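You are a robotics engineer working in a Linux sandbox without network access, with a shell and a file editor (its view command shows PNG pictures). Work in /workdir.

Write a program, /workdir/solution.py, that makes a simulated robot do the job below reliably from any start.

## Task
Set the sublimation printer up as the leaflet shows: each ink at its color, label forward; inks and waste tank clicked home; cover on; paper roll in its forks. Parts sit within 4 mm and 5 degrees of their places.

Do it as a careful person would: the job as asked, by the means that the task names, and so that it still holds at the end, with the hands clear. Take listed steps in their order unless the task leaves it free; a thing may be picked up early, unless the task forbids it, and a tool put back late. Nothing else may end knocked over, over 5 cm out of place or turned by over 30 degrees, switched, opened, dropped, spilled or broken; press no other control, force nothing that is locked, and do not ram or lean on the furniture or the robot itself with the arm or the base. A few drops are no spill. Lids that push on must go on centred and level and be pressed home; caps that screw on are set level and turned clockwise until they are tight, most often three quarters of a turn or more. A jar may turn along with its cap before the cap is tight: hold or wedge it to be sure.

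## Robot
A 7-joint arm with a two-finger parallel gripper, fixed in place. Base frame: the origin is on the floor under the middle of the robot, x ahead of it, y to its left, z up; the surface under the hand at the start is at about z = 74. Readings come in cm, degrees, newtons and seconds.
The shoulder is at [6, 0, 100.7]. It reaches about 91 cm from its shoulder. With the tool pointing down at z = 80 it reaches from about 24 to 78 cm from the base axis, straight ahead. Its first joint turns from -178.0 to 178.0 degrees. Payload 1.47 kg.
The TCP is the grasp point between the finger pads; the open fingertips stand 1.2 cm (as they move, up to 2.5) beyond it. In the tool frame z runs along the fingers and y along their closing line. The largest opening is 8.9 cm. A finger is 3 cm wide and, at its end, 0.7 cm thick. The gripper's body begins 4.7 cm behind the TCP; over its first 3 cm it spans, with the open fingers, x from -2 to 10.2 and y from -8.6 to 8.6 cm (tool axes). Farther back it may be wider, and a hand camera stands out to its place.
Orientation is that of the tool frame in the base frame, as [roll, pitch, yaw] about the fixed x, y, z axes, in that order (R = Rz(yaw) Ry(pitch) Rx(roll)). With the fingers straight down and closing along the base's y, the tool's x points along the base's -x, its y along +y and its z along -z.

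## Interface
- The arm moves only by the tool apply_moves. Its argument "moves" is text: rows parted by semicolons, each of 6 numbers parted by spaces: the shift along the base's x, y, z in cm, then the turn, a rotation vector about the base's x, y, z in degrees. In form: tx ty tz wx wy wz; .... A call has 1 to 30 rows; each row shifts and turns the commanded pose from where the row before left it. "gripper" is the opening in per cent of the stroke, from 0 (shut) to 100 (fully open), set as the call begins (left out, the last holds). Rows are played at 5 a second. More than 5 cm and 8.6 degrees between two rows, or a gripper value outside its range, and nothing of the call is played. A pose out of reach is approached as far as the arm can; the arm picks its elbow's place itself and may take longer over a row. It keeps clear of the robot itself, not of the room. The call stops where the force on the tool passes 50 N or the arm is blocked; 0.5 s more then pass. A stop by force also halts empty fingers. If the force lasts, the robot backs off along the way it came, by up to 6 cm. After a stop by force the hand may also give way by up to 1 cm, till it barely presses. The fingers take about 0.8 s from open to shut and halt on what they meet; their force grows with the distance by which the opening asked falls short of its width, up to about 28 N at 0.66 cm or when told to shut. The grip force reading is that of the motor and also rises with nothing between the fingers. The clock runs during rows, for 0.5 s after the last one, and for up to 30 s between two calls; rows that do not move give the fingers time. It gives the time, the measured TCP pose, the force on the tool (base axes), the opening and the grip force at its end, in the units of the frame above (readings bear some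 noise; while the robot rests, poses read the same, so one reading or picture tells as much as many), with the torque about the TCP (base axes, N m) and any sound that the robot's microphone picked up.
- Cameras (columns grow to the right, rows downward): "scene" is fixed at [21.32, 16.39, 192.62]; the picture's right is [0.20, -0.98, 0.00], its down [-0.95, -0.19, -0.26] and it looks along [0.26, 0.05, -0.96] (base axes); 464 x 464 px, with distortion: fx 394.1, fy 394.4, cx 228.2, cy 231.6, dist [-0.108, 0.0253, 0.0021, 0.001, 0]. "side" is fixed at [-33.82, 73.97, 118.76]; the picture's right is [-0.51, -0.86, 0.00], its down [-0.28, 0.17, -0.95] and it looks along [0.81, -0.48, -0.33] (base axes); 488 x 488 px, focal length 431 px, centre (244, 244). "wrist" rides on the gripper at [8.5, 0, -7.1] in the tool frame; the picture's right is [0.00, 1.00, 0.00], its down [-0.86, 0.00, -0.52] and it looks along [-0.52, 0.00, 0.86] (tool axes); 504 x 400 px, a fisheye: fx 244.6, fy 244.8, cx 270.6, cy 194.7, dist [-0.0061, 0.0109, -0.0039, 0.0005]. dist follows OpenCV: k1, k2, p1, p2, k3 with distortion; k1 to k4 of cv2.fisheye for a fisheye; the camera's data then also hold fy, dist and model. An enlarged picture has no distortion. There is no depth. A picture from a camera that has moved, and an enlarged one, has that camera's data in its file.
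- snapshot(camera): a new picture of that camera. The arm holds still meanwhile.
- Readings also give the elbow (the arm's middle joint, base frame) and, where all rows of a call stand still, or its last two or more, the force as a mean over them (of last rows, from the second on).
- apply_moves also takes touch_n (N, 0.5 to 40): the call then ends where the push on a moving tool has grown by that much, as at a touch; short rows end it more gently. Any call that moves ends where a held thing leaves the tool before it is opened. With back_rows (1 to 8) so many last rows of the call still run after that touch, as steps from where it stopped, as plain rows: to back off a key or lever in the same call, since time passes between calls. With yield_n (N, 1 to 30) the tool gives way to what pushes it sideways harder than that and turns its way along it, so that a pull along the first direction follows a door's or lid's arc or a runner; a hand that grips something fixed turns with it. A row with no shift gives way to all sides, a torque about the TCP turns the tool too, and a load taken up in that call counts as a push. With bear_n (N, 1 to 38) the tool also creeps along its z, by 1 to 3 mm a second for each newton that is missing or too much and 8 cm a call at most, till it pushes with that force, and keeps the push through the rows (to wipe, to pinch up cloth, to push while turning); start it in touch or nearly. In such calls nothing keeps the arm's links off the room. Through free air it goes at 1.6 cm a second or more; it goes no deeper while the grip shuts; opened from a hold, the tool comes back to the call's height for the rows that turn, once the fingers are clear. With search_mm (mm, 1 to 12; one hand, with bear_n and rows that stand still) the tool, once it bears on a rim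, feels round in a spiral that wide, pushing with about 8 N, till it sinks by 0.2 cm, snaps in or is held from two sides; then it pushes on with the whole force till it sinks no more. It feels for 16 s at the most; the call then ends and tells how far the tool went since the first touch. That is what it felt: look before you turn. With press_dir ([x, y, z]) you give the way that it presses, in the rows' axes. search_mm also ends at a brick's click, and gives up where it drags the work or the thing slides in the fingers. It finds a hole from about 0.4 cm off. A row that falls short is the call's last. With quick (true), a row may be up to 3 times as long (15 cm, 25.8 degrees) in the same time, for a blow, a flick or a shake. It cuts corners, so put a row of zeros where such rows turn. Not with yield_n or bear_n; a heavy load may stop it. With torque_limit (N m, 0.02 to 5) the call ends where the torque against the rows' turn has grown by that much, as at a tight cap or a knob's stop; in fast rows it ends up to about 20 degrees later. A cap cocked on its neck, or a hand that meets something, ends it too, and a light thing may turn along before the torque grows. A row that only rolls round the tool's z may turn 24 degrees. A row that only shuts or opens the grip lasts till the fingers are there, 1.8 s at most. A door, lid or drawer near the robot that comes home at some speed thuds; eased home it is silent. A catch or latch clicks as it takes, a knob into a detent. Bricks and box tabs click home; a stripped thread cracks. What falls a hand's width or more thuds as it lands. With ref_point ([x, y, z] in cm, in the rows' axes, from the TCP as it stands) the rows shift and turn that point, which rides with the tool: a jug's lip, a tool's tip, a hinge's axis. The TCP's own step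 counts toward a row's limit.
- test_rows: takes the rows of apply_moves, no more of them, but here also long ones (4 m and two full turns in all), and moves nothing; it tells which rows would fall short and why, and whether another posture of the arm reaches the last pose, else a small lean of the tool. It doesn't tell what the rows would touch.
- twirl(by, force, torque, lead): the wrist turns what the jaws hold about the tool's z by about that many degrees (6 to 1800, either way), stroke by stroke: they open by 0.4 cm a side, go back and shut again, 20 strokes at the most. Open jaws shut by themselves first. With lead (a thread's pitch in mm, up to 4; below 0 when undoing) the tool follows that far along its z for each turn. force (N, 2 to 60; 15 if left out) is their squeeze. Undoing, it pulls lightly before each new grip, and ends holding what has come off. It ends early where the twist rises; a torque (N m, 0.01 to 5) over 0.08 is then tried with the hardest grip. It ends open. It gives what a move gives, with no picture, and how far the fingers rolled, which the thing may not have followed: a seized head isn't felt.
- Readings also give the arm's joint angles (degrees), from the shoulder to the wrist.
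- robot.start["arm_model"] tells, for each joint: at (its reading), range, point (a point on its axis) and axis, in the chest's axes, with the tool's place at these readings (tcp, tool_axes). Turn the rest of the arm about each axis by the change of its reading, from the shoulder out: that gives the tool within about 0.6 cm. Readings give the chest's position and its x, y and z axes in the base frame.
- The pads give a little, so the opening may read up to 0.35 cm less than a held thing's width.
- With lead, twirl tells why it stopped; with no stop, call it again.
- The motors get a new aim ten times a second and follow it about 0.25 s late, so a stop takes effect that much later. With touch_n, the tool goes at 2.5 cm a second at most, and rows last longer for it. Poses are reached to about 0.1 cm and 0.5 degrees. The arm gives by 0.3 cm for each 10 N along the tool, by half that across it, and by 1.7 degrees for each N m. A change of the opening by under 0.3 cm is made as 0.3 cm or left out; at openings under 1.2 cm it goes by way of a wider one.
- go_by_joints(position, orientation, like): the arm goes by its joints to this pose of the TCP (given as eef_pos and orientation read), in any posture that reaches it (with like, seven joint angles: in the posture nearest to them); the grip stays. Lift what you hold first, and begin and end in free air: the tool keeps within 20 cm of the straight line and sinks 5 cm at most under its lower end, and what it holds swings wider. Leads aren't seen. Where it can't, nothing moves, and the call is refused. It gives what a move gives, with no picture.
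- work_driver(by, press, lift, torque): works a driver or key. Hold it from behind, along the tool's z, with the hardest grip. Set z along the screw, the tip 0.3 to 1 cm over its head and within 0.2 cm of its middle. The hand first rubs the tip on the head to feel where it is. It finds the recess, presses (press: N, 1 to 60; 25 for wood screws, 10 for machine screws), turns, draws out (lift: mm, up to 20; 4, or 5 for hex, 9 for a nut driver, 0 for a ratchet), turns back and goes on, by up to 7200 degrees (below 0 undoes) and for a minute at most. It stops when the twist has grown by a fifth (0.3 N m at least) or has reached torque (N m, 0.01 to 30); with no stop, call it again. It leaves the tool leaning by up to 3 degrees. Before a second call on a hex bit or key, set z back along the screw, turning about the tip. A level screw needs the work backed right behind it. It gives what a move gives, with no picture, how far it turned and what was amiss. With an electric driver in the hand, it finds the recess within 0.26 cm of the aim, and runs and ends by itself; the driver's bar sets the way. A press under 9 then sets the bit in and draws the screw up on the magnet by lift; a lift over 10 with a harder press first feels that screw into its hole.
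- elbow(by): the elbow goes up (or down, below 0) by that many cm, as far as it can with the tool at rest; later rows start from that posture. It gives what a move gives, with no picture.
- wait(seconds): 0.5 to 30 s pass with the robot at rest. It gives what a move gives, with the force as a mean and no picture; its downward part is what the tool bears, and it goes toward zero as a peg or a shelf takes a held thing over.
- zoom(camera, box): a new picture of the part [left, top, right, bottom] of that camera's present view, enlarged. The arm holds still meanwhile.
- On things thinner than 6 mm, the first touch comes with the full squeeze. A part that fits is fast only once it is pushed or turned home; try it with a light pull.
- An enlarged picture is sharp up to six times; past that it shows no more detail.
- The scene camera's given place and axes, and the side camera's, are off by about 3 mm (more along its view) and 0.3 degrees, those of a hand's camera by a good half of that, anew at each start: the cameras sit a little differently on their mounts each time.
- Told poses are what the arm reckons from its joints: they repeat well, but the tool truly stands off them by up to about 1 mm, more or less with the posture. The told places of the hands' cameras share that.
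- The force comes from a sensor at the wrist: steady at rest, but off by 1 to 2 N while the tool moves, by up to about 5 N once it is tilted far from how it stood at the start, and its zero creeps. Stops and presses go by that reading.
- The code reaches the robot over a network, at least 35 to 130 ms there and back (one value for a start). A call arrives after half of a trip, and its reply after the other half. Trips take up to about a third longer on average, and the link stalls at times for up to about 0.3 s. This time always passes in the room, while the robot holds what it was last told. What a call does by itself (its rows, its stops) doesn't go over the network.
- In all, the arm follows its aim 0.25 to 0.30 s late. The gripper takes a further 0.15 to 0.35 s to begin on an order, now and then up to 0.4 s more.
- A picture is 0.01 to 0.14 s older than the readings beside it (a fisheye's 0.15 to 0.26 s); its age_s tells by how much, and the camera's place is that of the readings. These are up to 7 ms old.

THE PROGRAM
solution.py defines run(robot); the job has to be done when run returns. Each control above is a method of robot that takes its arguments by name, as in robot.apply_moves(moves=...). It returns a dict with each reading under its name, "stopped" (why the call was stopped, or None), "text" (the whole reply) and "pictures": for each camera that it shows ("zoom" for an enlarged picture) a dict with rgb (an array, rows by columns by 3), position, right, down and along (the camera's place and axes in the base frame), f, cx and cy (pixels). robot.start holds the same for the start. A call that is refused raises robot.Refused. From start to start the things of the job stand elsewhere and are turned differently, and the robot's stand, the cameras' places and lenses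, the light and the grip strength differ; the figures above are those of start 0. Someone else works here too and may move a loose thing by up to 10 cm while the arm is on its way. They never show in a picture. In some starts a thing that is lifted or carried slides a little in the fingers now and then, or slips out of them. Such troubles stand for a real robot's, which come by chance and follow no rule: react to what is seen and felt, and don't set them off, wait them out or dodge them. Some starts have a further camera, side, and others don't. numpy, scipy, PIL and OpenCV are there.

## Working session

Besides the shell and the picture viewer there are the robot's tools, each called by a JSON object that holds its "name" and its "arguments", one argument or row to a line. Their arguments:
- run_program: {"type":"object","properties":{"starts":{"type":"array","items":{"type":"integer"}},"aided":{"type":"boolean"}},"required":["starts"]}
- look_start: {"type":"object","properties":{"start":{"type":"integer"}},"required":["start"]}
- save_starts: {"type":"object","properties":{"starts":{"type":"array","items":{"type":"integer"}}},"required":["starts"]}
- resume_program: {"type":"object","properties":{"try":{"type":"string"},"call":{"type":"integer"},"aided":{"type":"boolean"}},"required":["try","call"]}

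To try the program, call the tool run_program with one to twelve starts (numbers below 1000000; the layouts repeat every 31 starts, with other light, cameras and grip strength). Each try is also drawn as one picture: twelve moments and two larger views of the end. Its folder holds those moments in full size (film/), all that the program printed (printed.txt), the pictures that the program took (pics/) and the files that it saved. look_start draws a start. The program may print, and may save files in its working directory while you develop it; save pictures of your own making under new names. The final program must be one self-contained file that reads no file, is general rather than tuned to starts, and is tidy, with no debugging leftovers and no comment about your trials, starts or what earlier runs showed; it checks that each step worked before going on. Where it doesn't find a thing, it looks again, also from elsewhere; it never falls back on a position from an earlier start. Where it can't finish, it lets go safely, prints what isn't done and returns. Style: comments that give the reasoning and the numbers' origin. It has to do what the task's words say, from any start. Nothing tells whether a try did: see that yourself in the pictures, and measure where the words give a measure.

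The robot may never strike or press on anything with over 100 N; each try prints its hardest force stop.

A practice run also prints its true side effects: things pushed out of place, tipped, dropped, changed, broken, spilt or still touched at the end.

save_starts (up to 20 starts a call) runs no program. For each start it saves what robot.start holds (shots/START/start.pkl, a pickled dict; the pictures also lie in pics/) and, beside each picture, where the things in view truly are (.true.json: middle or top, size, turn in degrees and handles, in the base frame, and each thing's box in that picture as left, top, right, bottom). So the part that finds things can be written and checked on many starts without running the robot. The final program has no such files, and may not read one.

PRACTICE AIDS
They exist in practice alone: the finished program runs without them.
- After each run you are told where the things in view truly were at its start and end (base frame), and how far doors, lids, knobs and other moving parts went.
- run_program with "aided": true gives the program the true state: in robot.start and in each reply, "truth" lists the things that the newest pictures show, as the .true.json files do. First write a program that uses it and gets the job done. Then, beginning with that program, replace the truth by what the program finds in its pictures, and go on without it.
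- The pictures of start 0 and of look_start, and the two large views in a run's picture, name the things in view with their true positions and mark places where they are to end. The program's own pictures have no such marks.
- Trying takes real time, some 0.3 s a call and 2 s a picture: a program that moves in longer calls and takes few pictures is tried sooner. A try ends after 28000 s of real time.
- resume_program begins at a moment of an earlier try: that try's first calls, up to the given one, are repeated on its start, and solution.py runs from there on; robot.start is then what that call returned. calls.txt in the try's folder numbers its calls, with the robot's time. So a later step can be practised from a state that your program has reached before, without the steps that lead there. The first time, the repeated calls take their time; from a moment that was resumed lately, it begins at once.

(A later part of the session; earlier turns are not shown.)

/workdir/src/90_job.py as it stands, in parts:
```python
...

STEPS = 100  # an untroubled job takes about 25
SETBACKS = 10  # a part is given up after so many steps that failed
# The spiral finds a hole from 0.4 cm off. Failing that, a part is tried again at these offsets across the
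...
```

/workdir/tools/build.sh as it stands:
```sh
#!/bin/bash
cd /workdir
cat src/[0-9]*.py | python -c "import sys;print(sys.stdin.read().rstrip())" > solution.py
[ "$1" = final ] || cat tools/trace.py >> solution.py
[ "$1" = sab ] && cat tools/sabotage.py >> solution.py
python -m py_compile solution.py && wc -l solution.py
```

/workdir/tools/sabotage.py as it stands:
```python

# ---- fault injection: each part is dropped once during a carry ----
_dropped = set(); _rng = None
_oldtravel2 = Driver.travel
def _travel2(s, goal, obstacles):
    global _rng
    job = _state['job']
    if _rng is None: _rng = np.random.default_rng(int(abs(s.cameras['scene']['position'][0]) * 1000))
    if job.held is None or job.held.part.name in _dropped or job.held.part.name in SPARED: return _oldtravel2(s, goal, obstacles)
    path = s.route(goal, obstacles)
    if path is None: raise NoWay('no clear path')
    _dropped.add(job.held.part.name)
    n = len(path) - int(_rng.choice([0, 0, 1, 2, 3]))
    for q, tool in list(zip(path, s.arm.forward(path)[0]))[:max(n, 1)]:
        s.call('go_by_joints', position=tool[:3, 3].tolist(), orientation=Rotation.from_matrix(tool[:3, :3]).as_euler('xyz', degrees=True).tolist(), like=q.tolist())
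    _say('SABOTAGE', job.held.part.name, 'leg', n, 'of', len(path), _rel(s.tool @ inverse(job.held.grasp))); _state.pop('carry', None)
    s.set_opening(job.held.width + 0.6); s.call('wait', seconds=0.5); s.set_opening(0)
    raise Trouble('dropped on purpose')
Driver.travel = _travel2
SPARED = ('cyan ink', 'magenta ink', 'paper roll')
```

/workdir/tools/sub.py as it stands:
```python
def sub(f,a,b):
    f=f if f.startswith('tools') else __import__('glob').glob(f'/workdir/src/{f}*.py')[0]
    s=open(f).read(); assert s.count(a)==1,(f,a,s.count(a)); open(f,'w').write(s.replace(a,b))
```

```bash
cd /workdir; cat src/50_things.py src/60_robot.py
```

```text
# ----------------------------------------------------------------------------
# The printer and its parts. Sizes were measured from pictures of them.
# The printer's frame: origin on the bench under its middle, x to its right, y to its back.
# ----------------------------------------------------------------------------

BENCH_HEIGHT = 74.0  # as the task gives it; the printer's fit corrects it
DECK = 10.7  # the printer's top
RIM = 11.45  # the top of the ink bay's frame
ROW_Y = -5.21  # the slots and the tank's well lie on one line
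SLOT_XS = -13.84 + 3.015 * np.arange(4)
SLOT_DEPTH = 3.85  # of a seated ink under the frame's top
WELL_X = 12.53
FORK_Y = 7.22
INK_COLOURS = ("black", "cyan", "magenta", "yellow")

PRINTER_BOXES = [Box((-18, 18), (-11.5, 11.5), (0, DECK)), Box((-15.43, -3.2), (-8.2, -2.2), (DECK, RIM)),
                 Box((-13, -12), (4.6, 9.8), (DECK, 15.6)), Box((12, 13), (4.6, 9.8), (DECK, 15.6))]

# What the hand keeps out of around the printer: the bench, the next table, the wall, the shelf,
# the leaflet that leans on it, and the next job's things further along the bench.
BENCH = Box((-45, 130), (-24, 46), (-20, 0))
KEEP_OUT = [BENCH, Box((-130, -46), (-36, 46), (-20, 1)), Box((-130, -58), (-36, 46), (0, 12)),
            Box((-130, 130), (45, 70), (-20, 120)), Box((-25.5, 25.5), (22.3, 46), (0, 10.3)),
            Box((-23.5, 23.5), (0, 20), (0, 29.5), shift(0, 23.3, 10) @ turn(X, -23)),
            Box((50.5, 130), (-20, 12), (0, 11)), Box((59, 130), (14, 46), (0, 32))]


class Kind:
    """What is known of one kind of thing, in its own frame: z up as fitted, origin under its middle."""

    def __init__(self, shape, boxes, look, rests=(np.eye(4),), yaw_step=12.0, grips=(), landmarks=(), spins=(0,)):
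        self.shape, self.boxes, self.look = shape, boxes, look
        self.yaw_step = yaw_step
        self.grips = grips  # (box, index of the axis that the fingers close along, cost)
        self.landmarks = landmarks  # spots that show how it sits in the hand
        self.spins = [turn(X, angle) for angle in spins]  # turns that change nothing of a round thing
        self.surface = np.vstack([box.surface(2.0) for box in boxes])
        self.top = self.surface[:, 2].max()
        self.middle = boxes[0].frame[:3, 3]
        # The ways it can lie on a level surface, the usual one first, and with one side up on something.
        self.rests = [self.grounded(r) for r in rests]
        self.slants = [self.grounded(turn(axis, angle) @ rests[0]) for axis in (X, Y) for angle in (12, -12, 28, -28)]

    def grounded(self, rotation):
        return shift(0, 0, -apply(rotation, self.surface)[:, 2].min()) @ rotation

    def period(self, rest):
        """All parts look the same turned half round their z, so upright half the yaws are enough."""
        return 180 if abs(rest[2, 2]) > 0.9 and self is not PRINTER else 360


def printer_kind():
    """Known by the lines on its top; the dark ink bay and paper slit on the light top tell it from afar."""
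    lines = outline(-18, 18, -11.5, 11.5, DECK) + outline(-11.84, 11.84, 1.81, 2.64, DECK)  # top, paper slit
    lines += outline(-0.88, 8.14, -8.0, -2.99, DECK) + outline(9.96, 15.11, -8.08, -2.36, DECK)  # notice, well
    for x in SLOT_XS:
        lines += outline(x - 1.1, x + 1.1, -10.92, -9.11, DECK)  # the colour labels
    bay = Solid(grid((-15.43, -3.2), (-8.2, -2.2), (DECK, RIM)), clear=True)
    dark = np.vstack([grid(np.linspace(-15.2, -3.4, 5), (-8, -5.2, -2.4), [RIM]),
                      grid(np.linspace(-10, 10, 6), [2.22], [DECK])])
    light = np.vstack([grid((-14, -8, -2, 4, 10, 16), (0.3, 4), [DECK]), grid((-17, -1.8, 3, 17), (-9.5, -4), [DECK])])
    return Kind(Shape([bay], spots(grid((-2, 4, 10, 16), [-0.2], [DECK]), Z), lines), PRINTER_BOXES,
                Look("black", spots(dark), spots(light), (-9.3, ROW_Y, RIM), 5.0), yaw_step=3.0)


def ink_kind():
    """A dark case with a coloured cap. The label is on the narrow side that faces -y."""
    solids = [block(1.1, 2.5, 0, 5.62, chamfer=0.28), block(1.1, 2.5, 5.62, 7.0, rounding=0.2, buried=True)]
    flanks = np.vstack([spots(grid([1.1 * s], np.linspace(-1.8, 1.8, 6), np.linspace(1, 5, 6)), s * X)
                        for s in (1, -1)])
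    box = Box((-1.1, 1.1), (-2.5, 2.5), (0, 7))
    return Kind(Shape(solids, flanks, spacing=0.3), [box], None, [turn(Y, -90), turn(X, 90), np.eye(4)],
                grips=[(box, 1, 0.0), (box, 0, 0.2), (box, 2, 0.6)], landmarks=skin(1.1, 2.5, 0, 1.8)[9:])


def ink_look(colour):
    """An ink is told by its cap, against its case and the air round it."""
    if colour != "black":
        case = skin(1.1, 2.5, 2.5, 5.3)
        around = spots([(0, 3.8, 6.3), (0, -3.8, 6.3), (0, 1.5, 9), (0, -1.5, 9)])
        return Look(colour, skin(1.1, 2.5, 5.62, 7), np.vstack([case[case[:, 5] == 0], around]), (0, 0, 6.3), 1.6)
    # The black cap is glossy and often no darker than the case; so the whole ink is held against a ring round it.
    half, rings = np.array([1.1, 2.5, 3.5]), []
    steps = grid(*[(-1, -0.5, 0, 0.5, 1)] * 3)
    for axis, sign in itertools.product(range(3), (1, -1)):
        ring = steps[(steps[:, axis] == 0) & (np.abs(steps).max(axis=1) == 1)]
        rings.append(spots(ring * (half + 1.3) + 3.5 * Z + 0.5 * sign * half * np.eye(3)[axis], sign * np.eye(3)[axis]))
    return Look(colour, skin(1.1, 2.5, 0, 7), np.vstack(rings), (0, 0, 3.5), 4.0)


def handled_kind(body, handle, colour, body_grips, **build):
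    """A block with a coloured handle along x on top: half widths and the height of each one's top."""
    (x, y, deck), (hx, hy, top) = body, handle
    solids = [block(x, y, 0, deck, **build), block(hx, hy, deck, top, rounding=0.2, buried=True)]
    around = np.vstack([grid((-hx / 2, hx / 2), (-2.2, 2.2), [top - 0.5]),
                        grid((-hx - 1.5, hx + 1.5), [0], [top - 0.5])])
    look = Look(colour, skin(hx, hy, deck, top), spots(around), (0, 0, (deck + top) / 2), 1.5)
    boxes = [Box((-x, x), (-y, y), (0, deck)), Box((-hx, hx), (-hy, hy), (deck, top))]
    grips = [(boxes[1], 1, 0.0), (boxes[1], 0, 1.2)] + [(boxes[0], axis, 0.9) for axis in body_grips]
    blank = spots(grid(np.linspace(-1.4, 1.4, 5), [0], [top]), Z)[:5 * (colour == "black")]
    return Kind(Shape(solids, blank), boxes, look, [np.eye(4), turn(X, 90), turn(Y, 90), turn(X, 180)], grips=grips,
                landmarks=spots(grid((-x, x), (-y, y), [deck]), Z))


def roll_kind():
    """Paper, two flanges and the axle, along x; here the origin is on the axis."""
    solids = [drum(-10.8, 10.8, 2.5), drum(10.8, 11.2, 2.8), drum(-11.2, -10.8, 2.8)]
    paper = grid(np.linspace(-9, 9, 7), (-1.5, 0, 1.5), [0])
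    around = np.vstack([grid((-8, -3, 3, 8), (-4.2, 4.2), [1]), grid((-12.8, 12.8), (-1.8, 1.8), [0])])
    boxes = [Box((-11.2, 11.2), (-2.7, 2.7), (-2.8, 2.8)), Box((-13.8, 13.8), (-0.5, 0.5), (-0.5, 0.5))]
    # It weighs 2 N, so it can be held near an end too, if its middle is too near a wall.
    grips = [(Box(xs, (-2.5, 2.5), (-0.9, 0.9)), 1, cost) for xs, cost in (((-3, 3), 0), ((3, 10), 2), ((-10, -3), 2))]
    return Kind(Shape(solids, spots(paper[paper[:, 1] == 0], Z), spacing=0.7), boxes,
                Look("white", spots(paper), spots(around), (0, 0, 0), 4.5), yaw_step=4.0, grips=grips,
                landmarks=spots(grid((-10.8, 10.8), (-1.0, 1.0), [2.6]), Z), spins=(0, 15, -15, 30, -30, 45, -45))


def cradle_kind():
    """The roll's wooden cradle: a board with chocks at its ends."""
    board = grid(np.linspace(-8, 8, 5), (-2.2, 0, 2.2), [0.8])
    around = np.vstack([grid((-6, 0, 6), (-4.5, 4.5), [1]), grid((-11, 11), (-1.5, 1.5), [1])])
    boxes = [Box((-9, 9), (-3, 3), (0, 0.9))] + [Box(xs, (-3.2, 3.2), (0, 2.3)) for xs in ((5.5, 9), (-9, -5.5))]
    return Kind(Shape([block(9, 3, 0, 0.8)], np.zeros((0, 6))), boxes,
                Look("wood", spots(board), spots(around), (0, 0, 0), 4.5), yaw_step=5.0)


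PRINTER, INK, ROLL, CRADLE = printer_kind(), ink_kind(), roll_kind(), cradle_kind()
COVER = handled_kind((6.5, 3.4, 4.3), (2.2, 0.65, 5.9), "black", (1,), clear=True)
TANK = handled_kind((2.5, 2.8, 4.0), (1.75, 0.7, 5.8), "green", (0, 1), chamfer=0.2)


class Part:
    """One thing on the bench, and where it belongs in the printer's frame."""

    def __init__(self, name, kind, home=None, entry=0.0, drops=(0.0,), clicks=False, look=None):
        self.name, self.kind, self.look = name, kind, look or kind.look
        self.home = home
        self.entry = entry  # how far above home it first meets the printer
        self.drops = drops  # heights above home at which it may be let go, the best first
        self.clicks = clicks
        self.pose = None  # in the base frame, while it is known
        self.last_place = None  # where its middle last was
        self.level = True  # it stands on a level surface of known height
        self.facing_known = False  # an ink's label has been seen, or its back
        self.felt_home = False  # the hand has felt it arrive at its depth, or heard it click
        self.handled = False  # it has been lifted, so it may have come down anywhere
        self.misses = []  # (place, direction) of close looks that didn't show what they should
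        self.seatings = 0  # how often it has been set down at its home
        self.setbacks = 0
        self.done = False

    def put(self, where):
        """Note its pose; a roll's spin about its own axis means nothing."""
        if where is not None and self.kind is ROLL:
            sideways = np.cross(Z, where[:3, 0])
            where = pose(axes_from(np.cross(where[:3, 0], sideways), sideways), where[:3, 3])
        self.pose = where
        if where is not None:
            self.last_place = apply(where, self.kind.middle)

    def find(self, where, level):
        """Note where it has turned up; which way an ink faces must then be read anew."""
        self.put(where)
        self.level, self.facing_known = level, False

    def misses_at(self, where):
        return [way for place, way in self.misses if length(place - apply(where, self.kind.middle)) < 2]

    def boxes(self, grown=0.0):
        return [] if self.pose is None else [box.at(self.pose, grown) for box in self.kind.boxes]


def job_parts():
    """The parts in the leaflet's order: inks, cover, tank, roll. The inks' homes are read off the labels.

    Inks and tank are let go once their slots guide them, where the fingers still have room to open.
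    """
    inks = [Part(f"{colour} ink", INK, None, SLOT_DEPTH, (1.9, 2.3, 2.7), True, ink_look(colour))
            for colour in INK_COLOURS]
    return inks + [Part("cover", COVER, shift(SLOT_XS.mean(), ROW_Y, DECK), 4.0),
                   Part("waste tank", TANK, shift(WELL_X, ROW_Y, DECK - 3.2), 3.2, (0.8, 1.4, 2.0), clicks=True),
                   Part("paper roll", ROLL, shift(0, FORK_Y, DECK + 3.5), 2.4)]


# ----------------------------------------------------------------------------
# Moving the robot and taking pictures.
# ----------------------------------------------------------------------------


class Trouble(Exception):
    """A step didn't work; the part is looked for again and the step repeated."""


class NoWay(Trouble):
    """A move wasn't begun."""


class Unsure(Trouble):
    """A look showed too little, but nothing is amiss."""


STILL = "0 0 0 0 0 0"
TOUCH = 6.0  # N; well over the 1 to 2 N by which the force reading is off in motion
DRAWN_IN = (-24, 0, 105, 0, 100)  # joints 2 to 6: the hand hangs 33 cm from the shoulder, 44 over the bench

# Ways round an obstacle, the shortest first: by how much the hand rises, and comes towards the shoulder.
DETOURS = ((0, 0), (4, 0), (8, 0), (13, 0), (8, 8), (13, -4), (19, 0), (16, 12), (26, 10), (26, 22))

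# The robot's own stand: its plate, the arm's foot and the pole of the overhead camera.
STAND = [Box((-17, 17), (-16, 22), (0, 74.5)), Box((-1, 13), (-7, 7), (74, 96)), Box((-15, -7), (13, 21), (74, 220))]


class Driver:
    """The robot's controls, with paths checked against a list of obstacles."""

    def __init__(self, robot):
        self.robot, self.reading = robot, robot.start
        self.arm = Arm(robot.start)
        self.cameras = robot.start["pictures"]
        self.mount = inverse(self.tool) @ camera_pose(self.cameras["wrist"])
        self.mount_error = np.eye(4)  # in the tool's frame
        self.scene_error = np.eye(4)  # in the base frame
        self.load = None  # points on what is held, in the tool's frame

    @property
    def tool(self):
        return tool_pose(self.reading)

    @property
    def joints(self):
        return np.array(self.reading["joint angles"], float)

    @property
    def opening(self):
        return max(self.reading["width"], 0.0)

    @property
    def force(self):
        return np.array(self.reading["wrist_force"], float)

    def heard_click(self):
        return any(word in str(self.reading.get("heard")) for word in ("snap", "click"))

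    def call(self, control, **arguments):
        """Run a control that moves. Gives whether it ended as it was told to; any other stop is trouble."""
        try:
            self.reading = getattr(self.robot, control)(**arguments)
        except self.robot.Refused as refusal:
            raise NoWay(f"refused: {refusal}") from None
        stopped = self.reading["stopped"]
        touched = "touch_n" in arguments and "force on the tool changed" in str(stopped)
        if stopped and not touched and "search_mm" not in arguments:
            raise Trouble(stopped)
        return bool(stopped)

    def rows(self, change, step=4.0, settle=0, **options):
        """Change the commanded pose along a straight line, by up to step cm a row."""
        count = int(np.clip(np.ceil(max(length(change[:3]) / step, length(change[3:]) / 7)), 1, 30 - settle))
        row = " ".join(f"{value:.4f}" for value in change / count)
        return self.call("apply_moves", moves=";".join([row] * count + [STILL] * settle), **options)

    def glide(self, goal, **options):
        return self.rows(difference(self.tool, goal), **options)

    def settle_at(self, goal):
        """Go straight to a pose and take out what is left of the arm's lag."""
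        if self.glide(goal, settle=2, touch_n=TOUCH):
            raise Trouble("the hand met something")
        rest = difference(self.tool, goal)
        if length(rest[:3]) > 0.05 or length(rest[3:]) > 0.3:
            self.rows(0.8 * rest, settle=2)

    def feel_in(self):
        """Bear down lightly and feel round in a spiral till the held thing sinks; gives how far it sank."""
        height = self.tool[2, 3]
        self.call("apply_moves", moves=";".join([STILL] * 3), bear_n=8, search_mm=6, press_dir=[0, 0, -1])
        return height - self.tool[2, 3]

    def set_opening(self, width):
        self.call("apply_moves", moves=STILL, gripper=float(np.clip(100 * width / FULL_OPENING, 0, 100)))

    def clearance(self, q, obstacles, opening, load, with_hand=True):
        """The smallest gap, for each posture, of arm, hand and load to the obstacles and to the robot."""
        if not len(q):
            return np.zeros(0)
        tools, points, _ = self.arm.forward(q)
        links = self.arm.links(points)
        least = np.minimum(gaps(links, Arm.LINK_RADII, obstacles + STAND[2:]),
                           gaps(links[:, 4:], Arm.LINK_RADII[4:], STAND[:2]))
        centres, radii = hand_balls(opening)
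        sets = [(apply(tools, centres), radii, 3)] + ([] if load is None else [(apply(tools, load), 0.0, 6)])
        for moved, sizes, count in sets:
            others = np.concatenate([points[:, 1:2], links[:, :count]], axis=1)  # links that it could fold onto
            apart = length(moved[:, ::3, None] - others[:, None]).min(axis=1) - np.r_[9, Arm.LINK_RADII[:count]]
            least = np.minimum(least, np.minimum(apart.min(axis=1), gaps(moved, sizes, STAND + obstacles * with_hand)))
        return least

    def route(self, goal, obstacles):
        """Postures from here to a goal posture: the lowest clear path along the straight line, or None.

        Low, slow and straight: should a load slip, it falls a short way and stays on the bench.
        """
        start = self.joints
        count = np.abs(goal - start).max() / 50
        if self.load is not None:  # short legs are slow ones
            count = max(1.4 * count, length((self.arm.forward(goal)[0][0] - self.tool)[:2, 3]) / 6)
        t = np.linspace(0, 1, int(np.ceil(count)) + 1)[:, None]
        plain = start + t * (goal - start)
        tools = self.arm.forward(plain)[0]
        tools[:, :3, 3] = tools[0, :3, 3] + t * (tools[-1, :3, 3] - tools[0, :3, 3])
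        inward = unit((self.arm.shoulder - tools[:, :3, 3]) * [1, 1, 0])
        needed = min(2.0, self.clearance(np.array([start, goal]), obstacles, self.opening, self.load).min() - 0.2)

        def detours():
            """The postures on the way, for ever higher paths."""
            if self.load is not None:  # climb as late as can be
                for climb, rise in itertools.product(range(len(t) - 1, 1, -1), (0, 3)):
                    low = tools.copy()
                    low[:climb, 2, 3], low[climb:, 2, 3] = tools[0, 2, 3], tools[-1, 2, 3] + rise
                    yield self.arm.reach(low, plain, 12, False)[0][1:None if rise else -1]
            for rise, pull in DETOURS:
                raised = tools.copy()
                raised[:, :3, 3] += rise * Z + pull * inward
                via = self.arm.reach(raised, plain, 12, False)[0]
                yield via if rise else via[1:-1]
            for share in (0, 0.3, 0.6, 1):  # the last resort is to go by the joints alone, with the arm drawn in
                via = plain.copy()
                via[:, 1:4] += share * (DRAWN_IN[:3] - via[:, 1:4])
                yield via if share else via[1:-1]

        best, widest = None, 0.5 * abs(needed)  # if none has all the room that is wanted, half of it will do
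        for via in detours():
            path = np.vstack([start, via, goal])
            steps = np.abs(np.diff(path, axis=0)).max(axis=1)
            between = np.vstack([np.linspace(a, b, int(s / 3) + 2) for a, b, s in zip(path, path[1:], steps)])
            room = self.clearance(between, obstacles, self.opening, self.load).min() if steps.max() < 85 else -99
            if room >= needed:
                return path[1:]
            if room > widest:
                best, widest = path[1:], room
        return best

    def travel(self, goal, obstacles):
        """Go to a posture through free air."""
        if np.abs(goal - self.joints).max() < 1:
            return
        path = self.route(goal, obstacles)
        if path is None:
            raise NoWay("no clear path")
        for q, tool in zip(path, self.arm.forward(path)[0]):
            angles = Rotation.from_matrix(tool[:3, :3]).as_euler("xyz", degrees=True)
            self.call("go_by_joints", position=tool[:3, 3].tolist(), orientation=angles.tolist(), like=q.tolist())

    def travel_to_any(self, goals, obstacles):
        """Go to the first of some postures to which there is a way; gives its index."""
        for index, goal in enumerate(goals[:10]):
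            try:
                self.travel(goal, obstacles)
                return index
            except NoWay:
                continue
        raise NoWay("the arm finds no way there")

    def effort(self, q, since=None):
        """The cost of a posture, with that of getting there."""
        return self.arm.strain(q) + np.abs(q - (self.joints if since is None else since)).sum(axis=-1) / 900

    def go_to_any(self, tools, costs, obstacles):
        """Go to the cheapest of some tool poses that can be reached with room to spare; gives its index."""
        index, q = self.arm.postures(tools)
        order = np.argsort(np.asarray(costs)[index] + self.effort(q))[:150]
        order = order[self.clearance(q[order], obstacles, self.opening, self.load) > 2.0]
        return index[order[self.travel_to_any(q[order], obstacles)]]

    def arm_boxes(self):
        """Boxes round the arm and the hand as they stand, for what they hide from the overhead camera."""
        tools, points, _ = self.arm.forward(self.joints)
        balls = zip(self.arm.links(points)[0], 0.85 * Arm.LINK_RADII)
        hand = [box.at(tools[0], 0.3) for box in hand_boxes(self.opening)]
        flange = Box((-4, 4), (-4, 4), (-28, -15), tools[0])
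        return [Box(*[(-r, r)] * 3, shift(centre)) for centre, r in balls] + hand + [flange]

    def zoom(self, camera, points=None):
        """An enlarged picture that takes in the points, or else the whole view."""
        given = self.cameras[camera]
        size = np.array(given["rgb"].shape[1::-1], float)
        low, high = np.zeros(2), size
        if points is not None:
            wrist = camera == "wrist"
            eye = self.tool @ self.mount if wrist else self.scene_error @ camera_pose(given)
            local = apply(inverse(eye), points)
            off = np.arctan2(length(local[:, :2]), local[:, 2])
            # The hand's lens is a fisheye; beyond 55 degrees its enlarged picture is too coarse to use.
            radius = np.minimum(off, 0.96) if wrist else np.tan(np.minimum(off, 1.2))
            pixels = unit(local[:, :2]) * radius[:, None] * given["f"] + [given["cx"], given["cy"]]
            middle = (pixels.min(axis=0) + pixels.max(axis=0)) / 2
            half = np.clip(np.ptp(pixels, axis=0).max() / 2 + 3, size.max() / 12, size.min() / 2)
            middle = np.clip(middle, half, size - half)
            low, high = middle - half, middle + half
        if camera == "wrist":
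            self.call("wait", seconds=0.5)  # its picture lags the arm by a quarter of a second
        picture = self.robot.zoom(camera=camera, box=[float(v) for v in (*low, *high)])["pictures"]["zoom"]
        if camera != "wrist":
            return View(picture, self.scene_error @ camera_pose(picture), self.arm_boxes())
        tool = self.tool
        view = View(picture, tool @ self.mount_error @ inverse(tool) @ camera_pose(picture),
                    [box.at(tool, 0.15) for box in hand_boxes(self.opening)])
        view.tool = tool
        return view
```

```bash
cd /workdir; cat src/70_plans.py; cat tools/lost_test.py; cat tools/trace.py
```

```text
# ----------------------------------------------------------------------------
# Choosing how to take a thing and how to set it down.
# ----------------------------------------------------------------------------

SPARE_OPENING = 1.6  # on the way down the fingers stand this much wider than what they take
RELEASE_OPENING = 0.8
STEEPEST = 68.0  # leaning more, the wrist would scrape the bench
STAGES = ((3.5, -4.5), (0, 6))  # the printer's top is free between bay and well, and between the forks


def lean(tools):
    """By how many degrees the tool leans from pointing straight down."""
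    return np.degrees(np.arccos(np.clip(-tools[..., 2, 2], -1, 1)))


@functools.cache
def all_grasps(kind, step=15, least_area=2.2):
    """Every way to hold a thing with so many cm2 of each pad, in steps of so many degrees.

    Gives the tool's poses in the thing's frame, the widths, costs, and family numbers, which are
    shared by grasps that differ only in where the pads sit.
    """
    found, family = [], 0
    for box, axis, base_cost in kind.grips:
        width = 2 * box.half[axis]
        u, v = np.delete(np.eye(3), axis, axis=0)
        pad = grid(np.linspace(-1.3, 1.3, 7), [0], fingertip(width) - np.linspace(0.15, 2.85, 10))  # 9 cm2
        offsets = np.array([shift(offset) for offset in grid(np.arange(-3.5, 3.6, 0.5), [0], np.arange(-5, 2.1, 0.25))])
        others = [other for other in kind.boxes if other.distance(box.frame[:3, 3]) > 0]
        centres, radii = hand_balls(width)
        palm = centres[:, 2] < -4
        for sign, angle in itertools.product((1, -1), np.radians(np.arange(0, 360, step))):
            tools = box.frame @ pose(axes_from(np.cos(angle) * u + np.sin(angle) * v, sign * np.eye(3)[axis])) @ offsets
            points = apply(tools, pad)
            touching = box.distance(points) <= 0
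            area = 9 * touching.mean(axis=1)
            contact = (points * touching[..., None]).sum(axis=1) / np.maximum(touching.sum(axis=1), 1)[:, None]
            # Much pad on the thing, near its centre of mass, keeps it from turning in the fingers.
            cost = base_cost + 2.5 / np.maximum(area, 0.1) + 0.12 * length(contact - kind.middle)
            good = area >= least_area
            if kind is ROLL:  # the pads must reach well past its widest line, but not down to its cradle
                good &= np.abs(points[..., 2].min(axis=1) + 1.35) < 0.65
                others = []
            good[good] = hand_gaps(tools[good], [width], others, 0.3) >= 0.3
            good[good] = gaps(apply(tools[good], centres[palm]), radii[palm], kind.boxes) >= 0.8
            family += 1
            found += [(tool, width, c, family) for tool, c in zip(tools[good], cost[good])]
    return tuple(map(np.array, zip(*found)))


class Planner:
    """Finds grasps and postures. A goal is a pose for the thing, with the heights above it at which
    it may be let go, the height at which it starts to meet something, and a cost."""

    def __init__(self, driver):
        self.driver = driver
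        self.blocked = []  # tool poses that the hand couldn't get down to, though all seemed free

    def transfer(self, part, printer, obstacles):
        """Plans to take a part home, or else to the printer's top, turned so that the next grasp can."""
        kind, homes = part.kind, home_goals(part, printer)
        homing = self.usable(kind, homes, obstacles)
        over_home = apply(shift(0, 0, part.entry + 0.3) @ homes[0].pose, kind.surface)
        if not len(homing[0]) or gaps(over_home[None], 0.0, obstacles)[0] < -0.3:
            return []  # another part has fallen on its place and must be cleared first
        plans = self.pickings(kind, self.beginnings(kind, homing, part.pose, obstacles), homes, obstacles)
        if plans and (kind is ROLL or plans[0].cost < 4.4):  # two grasps cost that much at least
            return plans
        first = self.beginnings(kind, all_grasps(kind), part.pose, obstacles)
        if not len(first[0]):
            # In a tight corner or at the end of the arm's reach, try finer steps, less pad on the thing
            # and next to no margin; the hand goes down by touch anyway.
            slim = [box.at(np.eye(4), -0.2) for box in obstacles] + [BENCH.at(printer)]
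            first = self.beginnings(kind, all_grasps(kind, 5, 1.0), part.pose, slim)
            plans = self.pickings(kind, first, homes, obstacles)
        staged = length(apply(inverse(printer) @ part.pose, kind.middle)[:2] - STAGES).min() < 2
        for rest in kind.rests if len(first[0]) and kind is not ROLL else ():
            stages = []
            for (x, y), yaw in itertools.product(STAGES, range(0, kind.period(rest), 30)):
                where = printer @ shift(x, y, DECK) @ turn(Z, yaw) @ shift(-apply(rest, kind.middle) * [1, 1, 0]) @ rest
                if gaps(apply(shift(0, 0, 0.7) @ where, kind.surface)[None], 0.0, obstacles)[0] > 0.65:
                    onward = self.pickings(kind, self.beginnings(kind, homing, where, obstacles), homes, obstacles)
                    if onward or not staged:  # with no way on, it may still be worth getting it out of a corner
                        stages.append(make_goal(where, cost=0.5 + onward[0].cost if onward else 9.0))
            plans += self.pickings(kind, first, sorted(stages, key=lambda goal: goal.cost)[:10], obstacles)
            if any(plan.goal.cost < 9.0 for plan in plans):
                break
        return sorted(plans, key=lambda plan: plan.cost)

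    def unseen(self, kind, grasp, width):
        """0 if the hand's camera sees two of the held thing's landmarks, up to 1 if it sees none."""
        camera = grasp @ self.driver.mount
        points, normals = np.split(kind.landmarks, 2, axis=1)
        local = apply(inverse(camera), points)
        seen = np.abs(local[:, :2]).max(axis=1) < 0.97 * local[:, 2]  # the picture ends 45 degrees out
        seen &= (normals * unit(camera[:3, 3] - points)).sum(axis=1) > 0.3
        for body in kind.shape.solids + [box.at(grasp) for box in hand_boxes(width)]:
            seen &= ~body.hides(camera[:3, 3], points)
        return max(0.0, 1 - seen.sum() / 2)

    def stations(self, tools, widths, loads, obstacles, least_rises):
        """For each tool pose, the postures straight above it from which it can be reached, as lists
        of (posture, strain at the pose itself). They are high enough to travel from."""
        arm = self.driver.arm
        found = [[] for _ in tools]
        index, q = arm.postures(tools)
        if not len(q):
            return found
        raised = tools.copy()
        for k in np.unique(index):
            options = np.array([shift(0, 0, least_rises[k] + extra) @ tools[k] for extra in (0, 2, 4, 7, 10)])
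            room = np.minimum(hand_gaps(options, [widths[k]], obstacles, 2.3),
                              gaps(apply(options, loads[k]), 0.0, obstacles))
            raised[k] = options[np.argmax(np.minimum(room, 2.3))]
        above, good = arm.reach(raised[index], q, 12, False)
        # Joints 1 and 3 may turn far while the elbow hardly moves, where the upper arm stands upright.
        good &= np.abs(above - q)[:, 3:].max(axis=1) < 40
        good &= length(arm.forward(above)[1][:, 3] - arm.forward(q)[1][:, 3]) < 20
        for posture in (q, above):
            good[good] = self.driver.clearance(posture[good], obstacles, 5.0, None, with_hand=False) > 1.0
        for k, posture, strain in zip(index[good], above[good], arm.strain(q[good])):
            found[k].append((posture, strain))
        return found

    def endings(self, grasps, goals, obstacles):
        """The ways to bring a thing held by one of the grasps to one of the goals, a few for each family."""
        tools, widths, costs, families = grasps
        ways = []
        for goal in goals:
            left = np.flatnonzero(lean(goal.pose @ tools) < STEEPEST)
            for number, drop in enumerate(goal.drops):
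                ends = shift(0, 0, drop) @ goal.pose @ tools[left]
                room = np.zeros(len(left))
                for width in np.unique(widths[left]):
                    same = widths[left] == width
                    room[same] = hand_gaps(ends[same], [width, width + RELEASE_OPENING], obstacles, goal.margin)
                cost = costs[left] + goal.cost + 0.4 * number + (lean(ends) / 60) ** 2 + 0.08 / np.clip(room, 0.1, 1)
                cost[room < goal.margin] = np.inf
                for family in np.unique(families[left][np.isfinite(cost)]):
                    k = np.where(families[left] == family, cost, np.inf).argmin()
                    ways.append(SimpleNamespace(index=left[k], grasp=tools[left[k]], width=widths[left[k]], goal=goal,
                                                drop=drop, end=ends[k], cost=cost[k]))
        return sorted(ways, key=lambda way: way.cost)

    def finish(self, kind, ways, obstacles):
        """Those of the ways that the arm can end, each with its postures above the goal."""
        loads = [apply(inverse(way.grasp), kind.surface) for way in ways]
        rises = [way.goal.entry - way.drop + 2.5 for way in ways]
        ends = np.array([way.end for way in ways]).reshape(-1, 4, 4)
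        for way, postures in zip(ways, self.stations(ends, [way.width for way in ways], loads, obstacles, rises)):
            way.postures = postures
        return [way for way in ways if way.postures]

    def placings(self, kind, grasp, width, goals, obstacles):
        """Plans to set down what is held, the best first."""
        held = (grasp[None], np.array([width]), np.zeros(1), np.zeros(1))
        plans = [amended(way, above=q, cost=way.cost + strain + self.driver.effort(q))
                 for way in self.finish(kind, self.endings(held, goals, obstacles), obstacles)
                 for q, strain in way.postures]
        return sorted(plans, key=lambda plan: plan.cost)

    def usable(self, kind, goals, obstacles):
        """The grasps with which the hand has room at one of the goals."""
        tools, widths, *_ = grasps = all_grasps(kind)
        good = np.zeros(len(tools), bool)
        for goal, width in itertools.product(goals, np.unique(widths)):
            ends = shift(0, 0, max(goal.drops)) @ goal.pose @ tools
            left = ~good & (widths == width) & (lean(ends) < STEEPEST)
            good[left] = hand_gaps(ends[left], [width, width + RELEASE_OPENING], obstacles, goal.margin) >= goal.margin
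        return tuple(values[good] for values in grasps)

    def beginnings(self, kind, grasps, where, obstacles):
        """The grasps with which the arm can take a thing from where it is, and the tool's poses for them."""
        tools, widths, costs, families = grasps
        rows = [(tools[:0], widths[:0], costs[:0], families[:0], tools[:0])]
        for (number, spin), width in itertools.product(enumerate(kind.spins), np.unique(widths)):
            starts = where @ spin @ tools
            left = np.flatnonzero((widths == width) & (lean(starts) < STEEPEST))
            # 0.25 cm over the bench covers the errors of sight and arm; sideways more is worth having.
            room = hand_gaps(starts[left], [width, width + SPARE_OPENING], obstacles, 0.25)
            left, room = left[room >= 0.25], room[room >= 0.25]
            cost = costs[left] + (lean(starts[left]) / 60) ** 2 + 0.04 / np.minimum(room, 1)
            for tool in self.blocked:  # shun what is within 4 cm and some 25 degrees of a blocked grasp
                apart = starts[left] - tool
                cost += 4 * (length(apart[:, :3, 3]) < 4) * (length(length(apart[:, :3, :3])) < 0.6)
            rows.append((tools[left], widths[left], cost, families[left] + 1000 * number, starts[left]))
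        *_, costs, families, starts = columns = [np.concatenate(column) for column in zip(*rows)]
        order = np.argsort(costs)
        leaders = order[np.unique(families[order], return_index=True)[1]]  # one try of the arm for each family
        index, q = self.driver.arm.postures(starts[leaders])
        index = index[self.driver.clearance(q, obstacles, 5.0, None, with_hand=False) > 1.0]
        order = order[np.isin(families[order], families[leaders[index]])]
        return [column[order] for column in columns]

    def pickings(self, kind, beginnings, goals, obstacles):
        """Plans that lead from one of the beginnings to one of the goals, the best first."""
        families = beginnings[3]
        if not len(families) or not goals:
            return []
        # The best few of each family are enough to go on with.
        few = max(3, 60 // len(goals))
        keep = np.concatenate([np.flatnonzero(families == family)[:few] for family in np.unique(families)])
        tools, widths, costs, families, starts = (column[keep] for column in beginnings)
        ways = self.finish(kind, self.endings((tools, widths, costs, families), goals, obstacles)[:150], obstacles)
        used = sorted({way.index for way in ways})
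        loads = [apply(inverse(tools[k]), kind.surface) for k in used]
        hovers = self.stations(starts[used], widths[used] + SPARE_OPENING, loads, obstacles, [7.0] * len(used))
        hovers = dict(zip(used, hovers))
        unseen = {k: self.unseen(kind, tools[k], widths[k]) for k in used}
        plans = []
        for way in ways:
            for (hover, first), (above, last) in itertools.product(hovers[way.index], way.postures):
                effort = first + last + self.driver.effort(hover) + self.driver.effort(above, hover)
                plans.append(amended(way, start=starts[way.index], hover=hover, above=above,
                                     cost=way.cost + 2 * unseen[way.index] + effort))
        return sorted(plans, key=lambda plan: plan.cost)


def amended(record, **fields):
    return SimpleNamespace(**{**vars(record), **fields})


def make_goal(where, entry=0.0, drops=(0.0,), margin=0.2, cost=0.0):
    return SimpleNamespace(pose=where, entry=entry, drops=drops, margin=margin, cost=cost)


def home_goals(part, printer):
    """The part's home in each of the turns that look the same; an ink has only one, for its label."""
    flips = (0,) if part.kind is INK else (0, 180)
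    return [make_goal(printer @ part.home @ turn(Z, flip) @ spin, part.entry, part.drops, 0.45)
            for flip in flips for spin in part.kind.spins]
"""replay the survey after each loss: lost_test.py run..."""
exec(open('/workdir/tools/show.py').read())
import re
np.set_printoptions(precision=1,suppress=True,linewidth=200)
def parse(txt):
    if 'None' in txt: return None
    v=np.array(txt.split('[')[1].split(']')[0].split(),float)
    if abs(length(v[3:])-1)<0.02 and abs(v[5])<0.3 and v[2]>0.5 and (abs(v[2]-1.1)<.4 or abs(v[2]-11.8)<.5): return pose(axes_from(v[3:],np.cross(Z,v[3:])),v[:3])
    return pose(Rotation.from_euler('xyz',v[3:],degrees=True).as_matrix(),v[:3])
for run in sys.argv[1:]:
    L=open(f'/workdir/runs/{run}/log.txt').read().split('\n')
    try: V=views_of(run); l=[l for l in L if '] printer [' in l][0]; P=nudge(np.array(l.split('printer [')[1].split(']')[0].split(),float))
    except Exception as e: print(run,'skip',e); continue
    s=int(run.split('start')[1])
    def survey(i):
        k=[int(re.search(r'printer v(\d+)',l).group(1)) for l in L[i:i+40] if 'printer v' in l][0]
        j=[n for n in range(i,len(L)) if '  survey ' in L[n]][0]
        return [load_view(r) for r in V[k+1:k+7]],{re.search(r'survey (.*?) (\[|None)',l).group(1):parse(l.split('survey')[1]) for l in L[j:j+8]},j
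    S=[i for i,l in enumerate(L) if l.endswith('SURVEY')]
    first,poses0,_=survey(S[0])
    for i,l in enumerate(L):
        m=re.search(r'>>> (.*?): .*(left the tool|in the fingers|dropped on)',l)
        if not m or not [k for k in S if k>i]: continue
        name=m.group(1)
        try: views,poses,j=survey([k for k in S if k>i][0])
        except Exception as e: print(run,'skip',repr(e)); continue
        sc=Scene(Driver(FakeRobot(s%31))); sc.printer=P; sc.first_views,sc.last_views=first,views
        for n,p in enumerate(sc.parts+[sc.cradle]):
            if n<4: p.home=shift(SLOT_XS[n],ROW_Y,7.6)
            if poses0[p.name] is not None: sc.first_places.append(apply(P@poses0[p.name],p.kind.middle))
            p.put(None if poses[p.name] is None or p.name==name else P@poses[p.name])
            p.done=p.pose is not None and p.home is not None and length((poses[p.name]-p.home)[:3,3])<0.6
        p=[p for p in sc.parts if p.name==name][0]; p.handled=True; t=time.time()
        score,found,level=sc.recognise(p,views)
        # what the next close look that led to a take or press said
        nxt=[n for n in range(j,len(L)) if re.search(f'(TAKE|PRESS) {name}',L[n])]
        tr=None
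        if nxt:
            c=[x for x in L[j:nxt[0]] if f'match {name} v' in x][-4:]
            c=[x for x in c if x.split()[0]==c[-1].split()[0]]
            b=max(c,key=lambda x:float(re.search(r'(level|loose) (\S+)',x).group(2))); tr=parse(b[8:])
        mid=lambda Q:None if Q is None else apply(Q,p.kind.middle)
        f=None if found is None else mid(inverse(P)@found)
        ok='' if tr is None else 'OK' if f is not None and length(f-mid(tr))<1.5 else 'MISS'
        print(run,l.split()[0],name,'now %.2f'%score,f,'then',mid(poses[name]),'later',mid(tr),ok,'%.0fs'%(time.time()-t),flush=True)


# ---- development tracing (not part of the final program) ----
import pickle as _pk, time as _tm, os as _os, traceback as _tb
_log = open('log.txt', 'w'); _views = []; _state = {}
np.set_printoptions(precision=2, suppress=True, linewidth=200)
def _say(*a):
    d = _state.get('driver')
    print(f"[{d.reading['time'] if d else 0:.0f}]", *a, file=_log, flush=True)
def _wrap(cls, name, after=None, before=None):
    old = getattr(cls, name)
    def new(self, *a, **k):
        if before: before(self, *a, **k)
        r = old(self, *a, **k)
        if after: after(self, r, *a, **k)
        return r
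    setattr(cls, name, new)
_oldview = View.__init__
def _vinit(self, picture, camera, blinds=()):
    _oldview(self, picture, camera, blinds); self.number = len(_views)
    _views.append(dict(f=picture['f'], cx=picture['cx'], cy=picture['cy'], jpg=cv2.imencode('.png', picture['rgb'])[1], camera=camera, blinds=[(b.half, b.frame) for b in blinds], marks=[]))
View.__init__ = _vinit
def _rel(P):
    pr = _state['job'].scene.printer
    if P is None: return None
    L = P if pr is None else inverse(pr) @ P
    return np.r_[L[:3, 3], Rotation.from_matrix(L[:3, :3]).as_euler('xyz', degrees=True)] if abs(L[2, 0]) < .9 else np.r_[L[:3, 3], L[:3, 2]]
def _kind(k): return {id(INK): 'INK', id(COVER): 'COVER', id(TANK): 'TANK', id(ROLL): 'ROLL', id(CRADLE): 'CRADLE', id(PRINTER): 'PRINTER'}[id(k)]
import warnings; warnings.simplefilter('ignore', UserWarning)
_wrap(Job, '__init__', lambda s, r, robot: _state.update(driver=s.driver, job=s))
def _call_after(s, r, control, **k):
    rd = s.reading
    if rd.get('heard') or rd['stopped'] or length(np.array(rd['wrist_force'])) > 8:
        _say('   ', control, 'z %.2f' % rd['eef_pos'][2], 'F', np.array(rd['wrist_force']), 'w %.2f' % rd['width'], rd.get('heard') or '', (rd['stopped'] or '')[:40])
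    if 'search_mm' in k: _say('    SEARCH', rd.get('the tool went since the first touch'), rd['stopped'])
    if control == 'go_by_joints' and np.abs(np.array(k['like']) - s.joints).max() > 8: _say('    joints off', np.array(k['like']), s.joints)
    if 'fall' in rd['text'] or 'short' in rd['text']: _say('    TEXT', rd['text'][:300])
_oldcall = Driver.call
def _call(s, control, **k):
    try: return _oldcall(s, control, **k)
    finally:
        if control == 'go_by_joints' and s.load is not None: _state.setdefault('carry', []).append(tuple(_rel(s.tool)[:3].round().astype(int).tolist()))
        _call_after(s, None, control, **k)
Driver.call = _call
_oldtravel = Driver.travel
def _travel(s, goal, obstacles):
    try: _oldtravel(s, goal, obstacles)
    except Trouble as t: _say('    travel failed', t, s.joints.round(), goal.round()); raise
    finally:
        if _state.get('carry'): _say('    carried', *_state.pop('carry'))
Driver.travel = _travel
def _match_after(s, r, part, view, batches, spread, earlier=()):
    if r[1] is not None:
        _views[view.number]['marks'].append((_kind(part.kind), part.name, r[0], r[1]))
        if r[0] > 0.25: _say('  match', part.name, 'v%d' % view.number, 'level' if spread is LEVEL else 'loose', '%.2f' % r[0], _rel(r[1]))
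_wrap(Scene, 'match', _match_after)
def _mp(s, r, view, *a):
    if r[1] is not None: _views[view.number]['marks'].append(('PRINTER', 'printer', r[0], r[1]))
    _say('  printer v%d %.2f' % (view.number, r[0]), _rel(r[1]))
_wrap(Scene, 'match_printer', _mp)
_wrap(Scene, 'measure_printer', lambda s, r: _say('printer', difference(np.eye(4), s.printer), 'mount', difference(np.eye(4), s.driver.mount_error), [p.name for p in s.parts[:4]]))
_wrap(Scene, 'survey', lambda s, r: [_say('  survey', p.name, _rel(p.pose)) for p in s.parts + [s.cradle]], lambda s: _say('SURVEY'))
_wrap(Scene, 'confirm', lambda s, r, part, *a: r or _say('  NOT confirmed', part.name))
_wrap(Scene, 'read_label', lambda s, r, part, view: _say('  label', part.facing_known, 'x up' if part.pose[2, 0] > .9 else _rel(part.pose)))
_wrap(Scene, 'offset', lambda s, r, part: length(r[0]) < 5 and _say('  offset', part.name, r[0], '%.1f deg' % r[1]))
_wrap(Planner, 'transfer', lambda s, r, part, *a: _say('PLAN', part.name, len(r), *([] if not r else ['cost %.1f w %.1f lean %.0f/%.0f drop %.1f' % (r[0].cost, r[0].width, lean(r[0].start), lean(r[0].end), r[0].drop), 'home' if r[0].goal.entry else _rel(r[0].goal.pose), r[0].hover.round(), r[0].above.round()])))
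def _lih_before(s, *a): _state['g'] = s.held.grasp
def _lih(s, r, *a):
    _views[-1]['marks'].append((_kind(s.held.part.kind), 'held', 1.0, s.driver.tool @ inverse(s.held.grasp))); _views[-1]['before'] = s.driver.tool @ inverse(_state['g']); _views[-1]['tool'] = s.driver.tool; _views[-1]['width'] = s.held.width
    m = shift(s.held.part.kind.middle)
    _say('  in hand v%d' % (len(_views) - 1), difference(inverse(_state['g']) @ m, inverse(s.held.grasp) @ m), 'w %.2f' % s.driver.opening)
_wrap(Job, 'look_in_hand', _lih, _lih_before)
for _n in ('take', 'set_down', 'press', 'recover', 'advance'):
    _wrap(Job, _n, None, lambda s, *a, _n=_n: _say(_n.upper(), getattr(a[0], 'name', '') if a else ''))
_print = print
def print(*a, **k):
    _print(*a, **k)
    if 'file' not in k: _say('>>>', *a)
_run = run
def run(robot):
    try: _run(robot)
    except Exception: _say(_tb.format_exc()); raise
    finally: _pk.dump(_views, open('views.pkl', 'wb')); _say('cpu %.0f' % _tm.process_time(), 'rss %.0f' % (__import__('resource').getrusage(0).ru_maxrss / 1024))
```

```bash
cd /workdir; python - <<'E'
exec(open('/workdir/tools/sub.py').read())
sub('90','STEPS = 100  # an untroubled job takes about 25\nSETBACKS = 10  # a part is given up after so many steps that failed','STEPS = 140  # an untroubled job takes about 25\nSETBACKS = 15  # a part is given up after so many failed steps; one slip may cost three of them')
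E
tools/build.sh; awk 'length>120' src/*.py; cp -r src /tmp/src_032
```

```text
2067 solution.py
```

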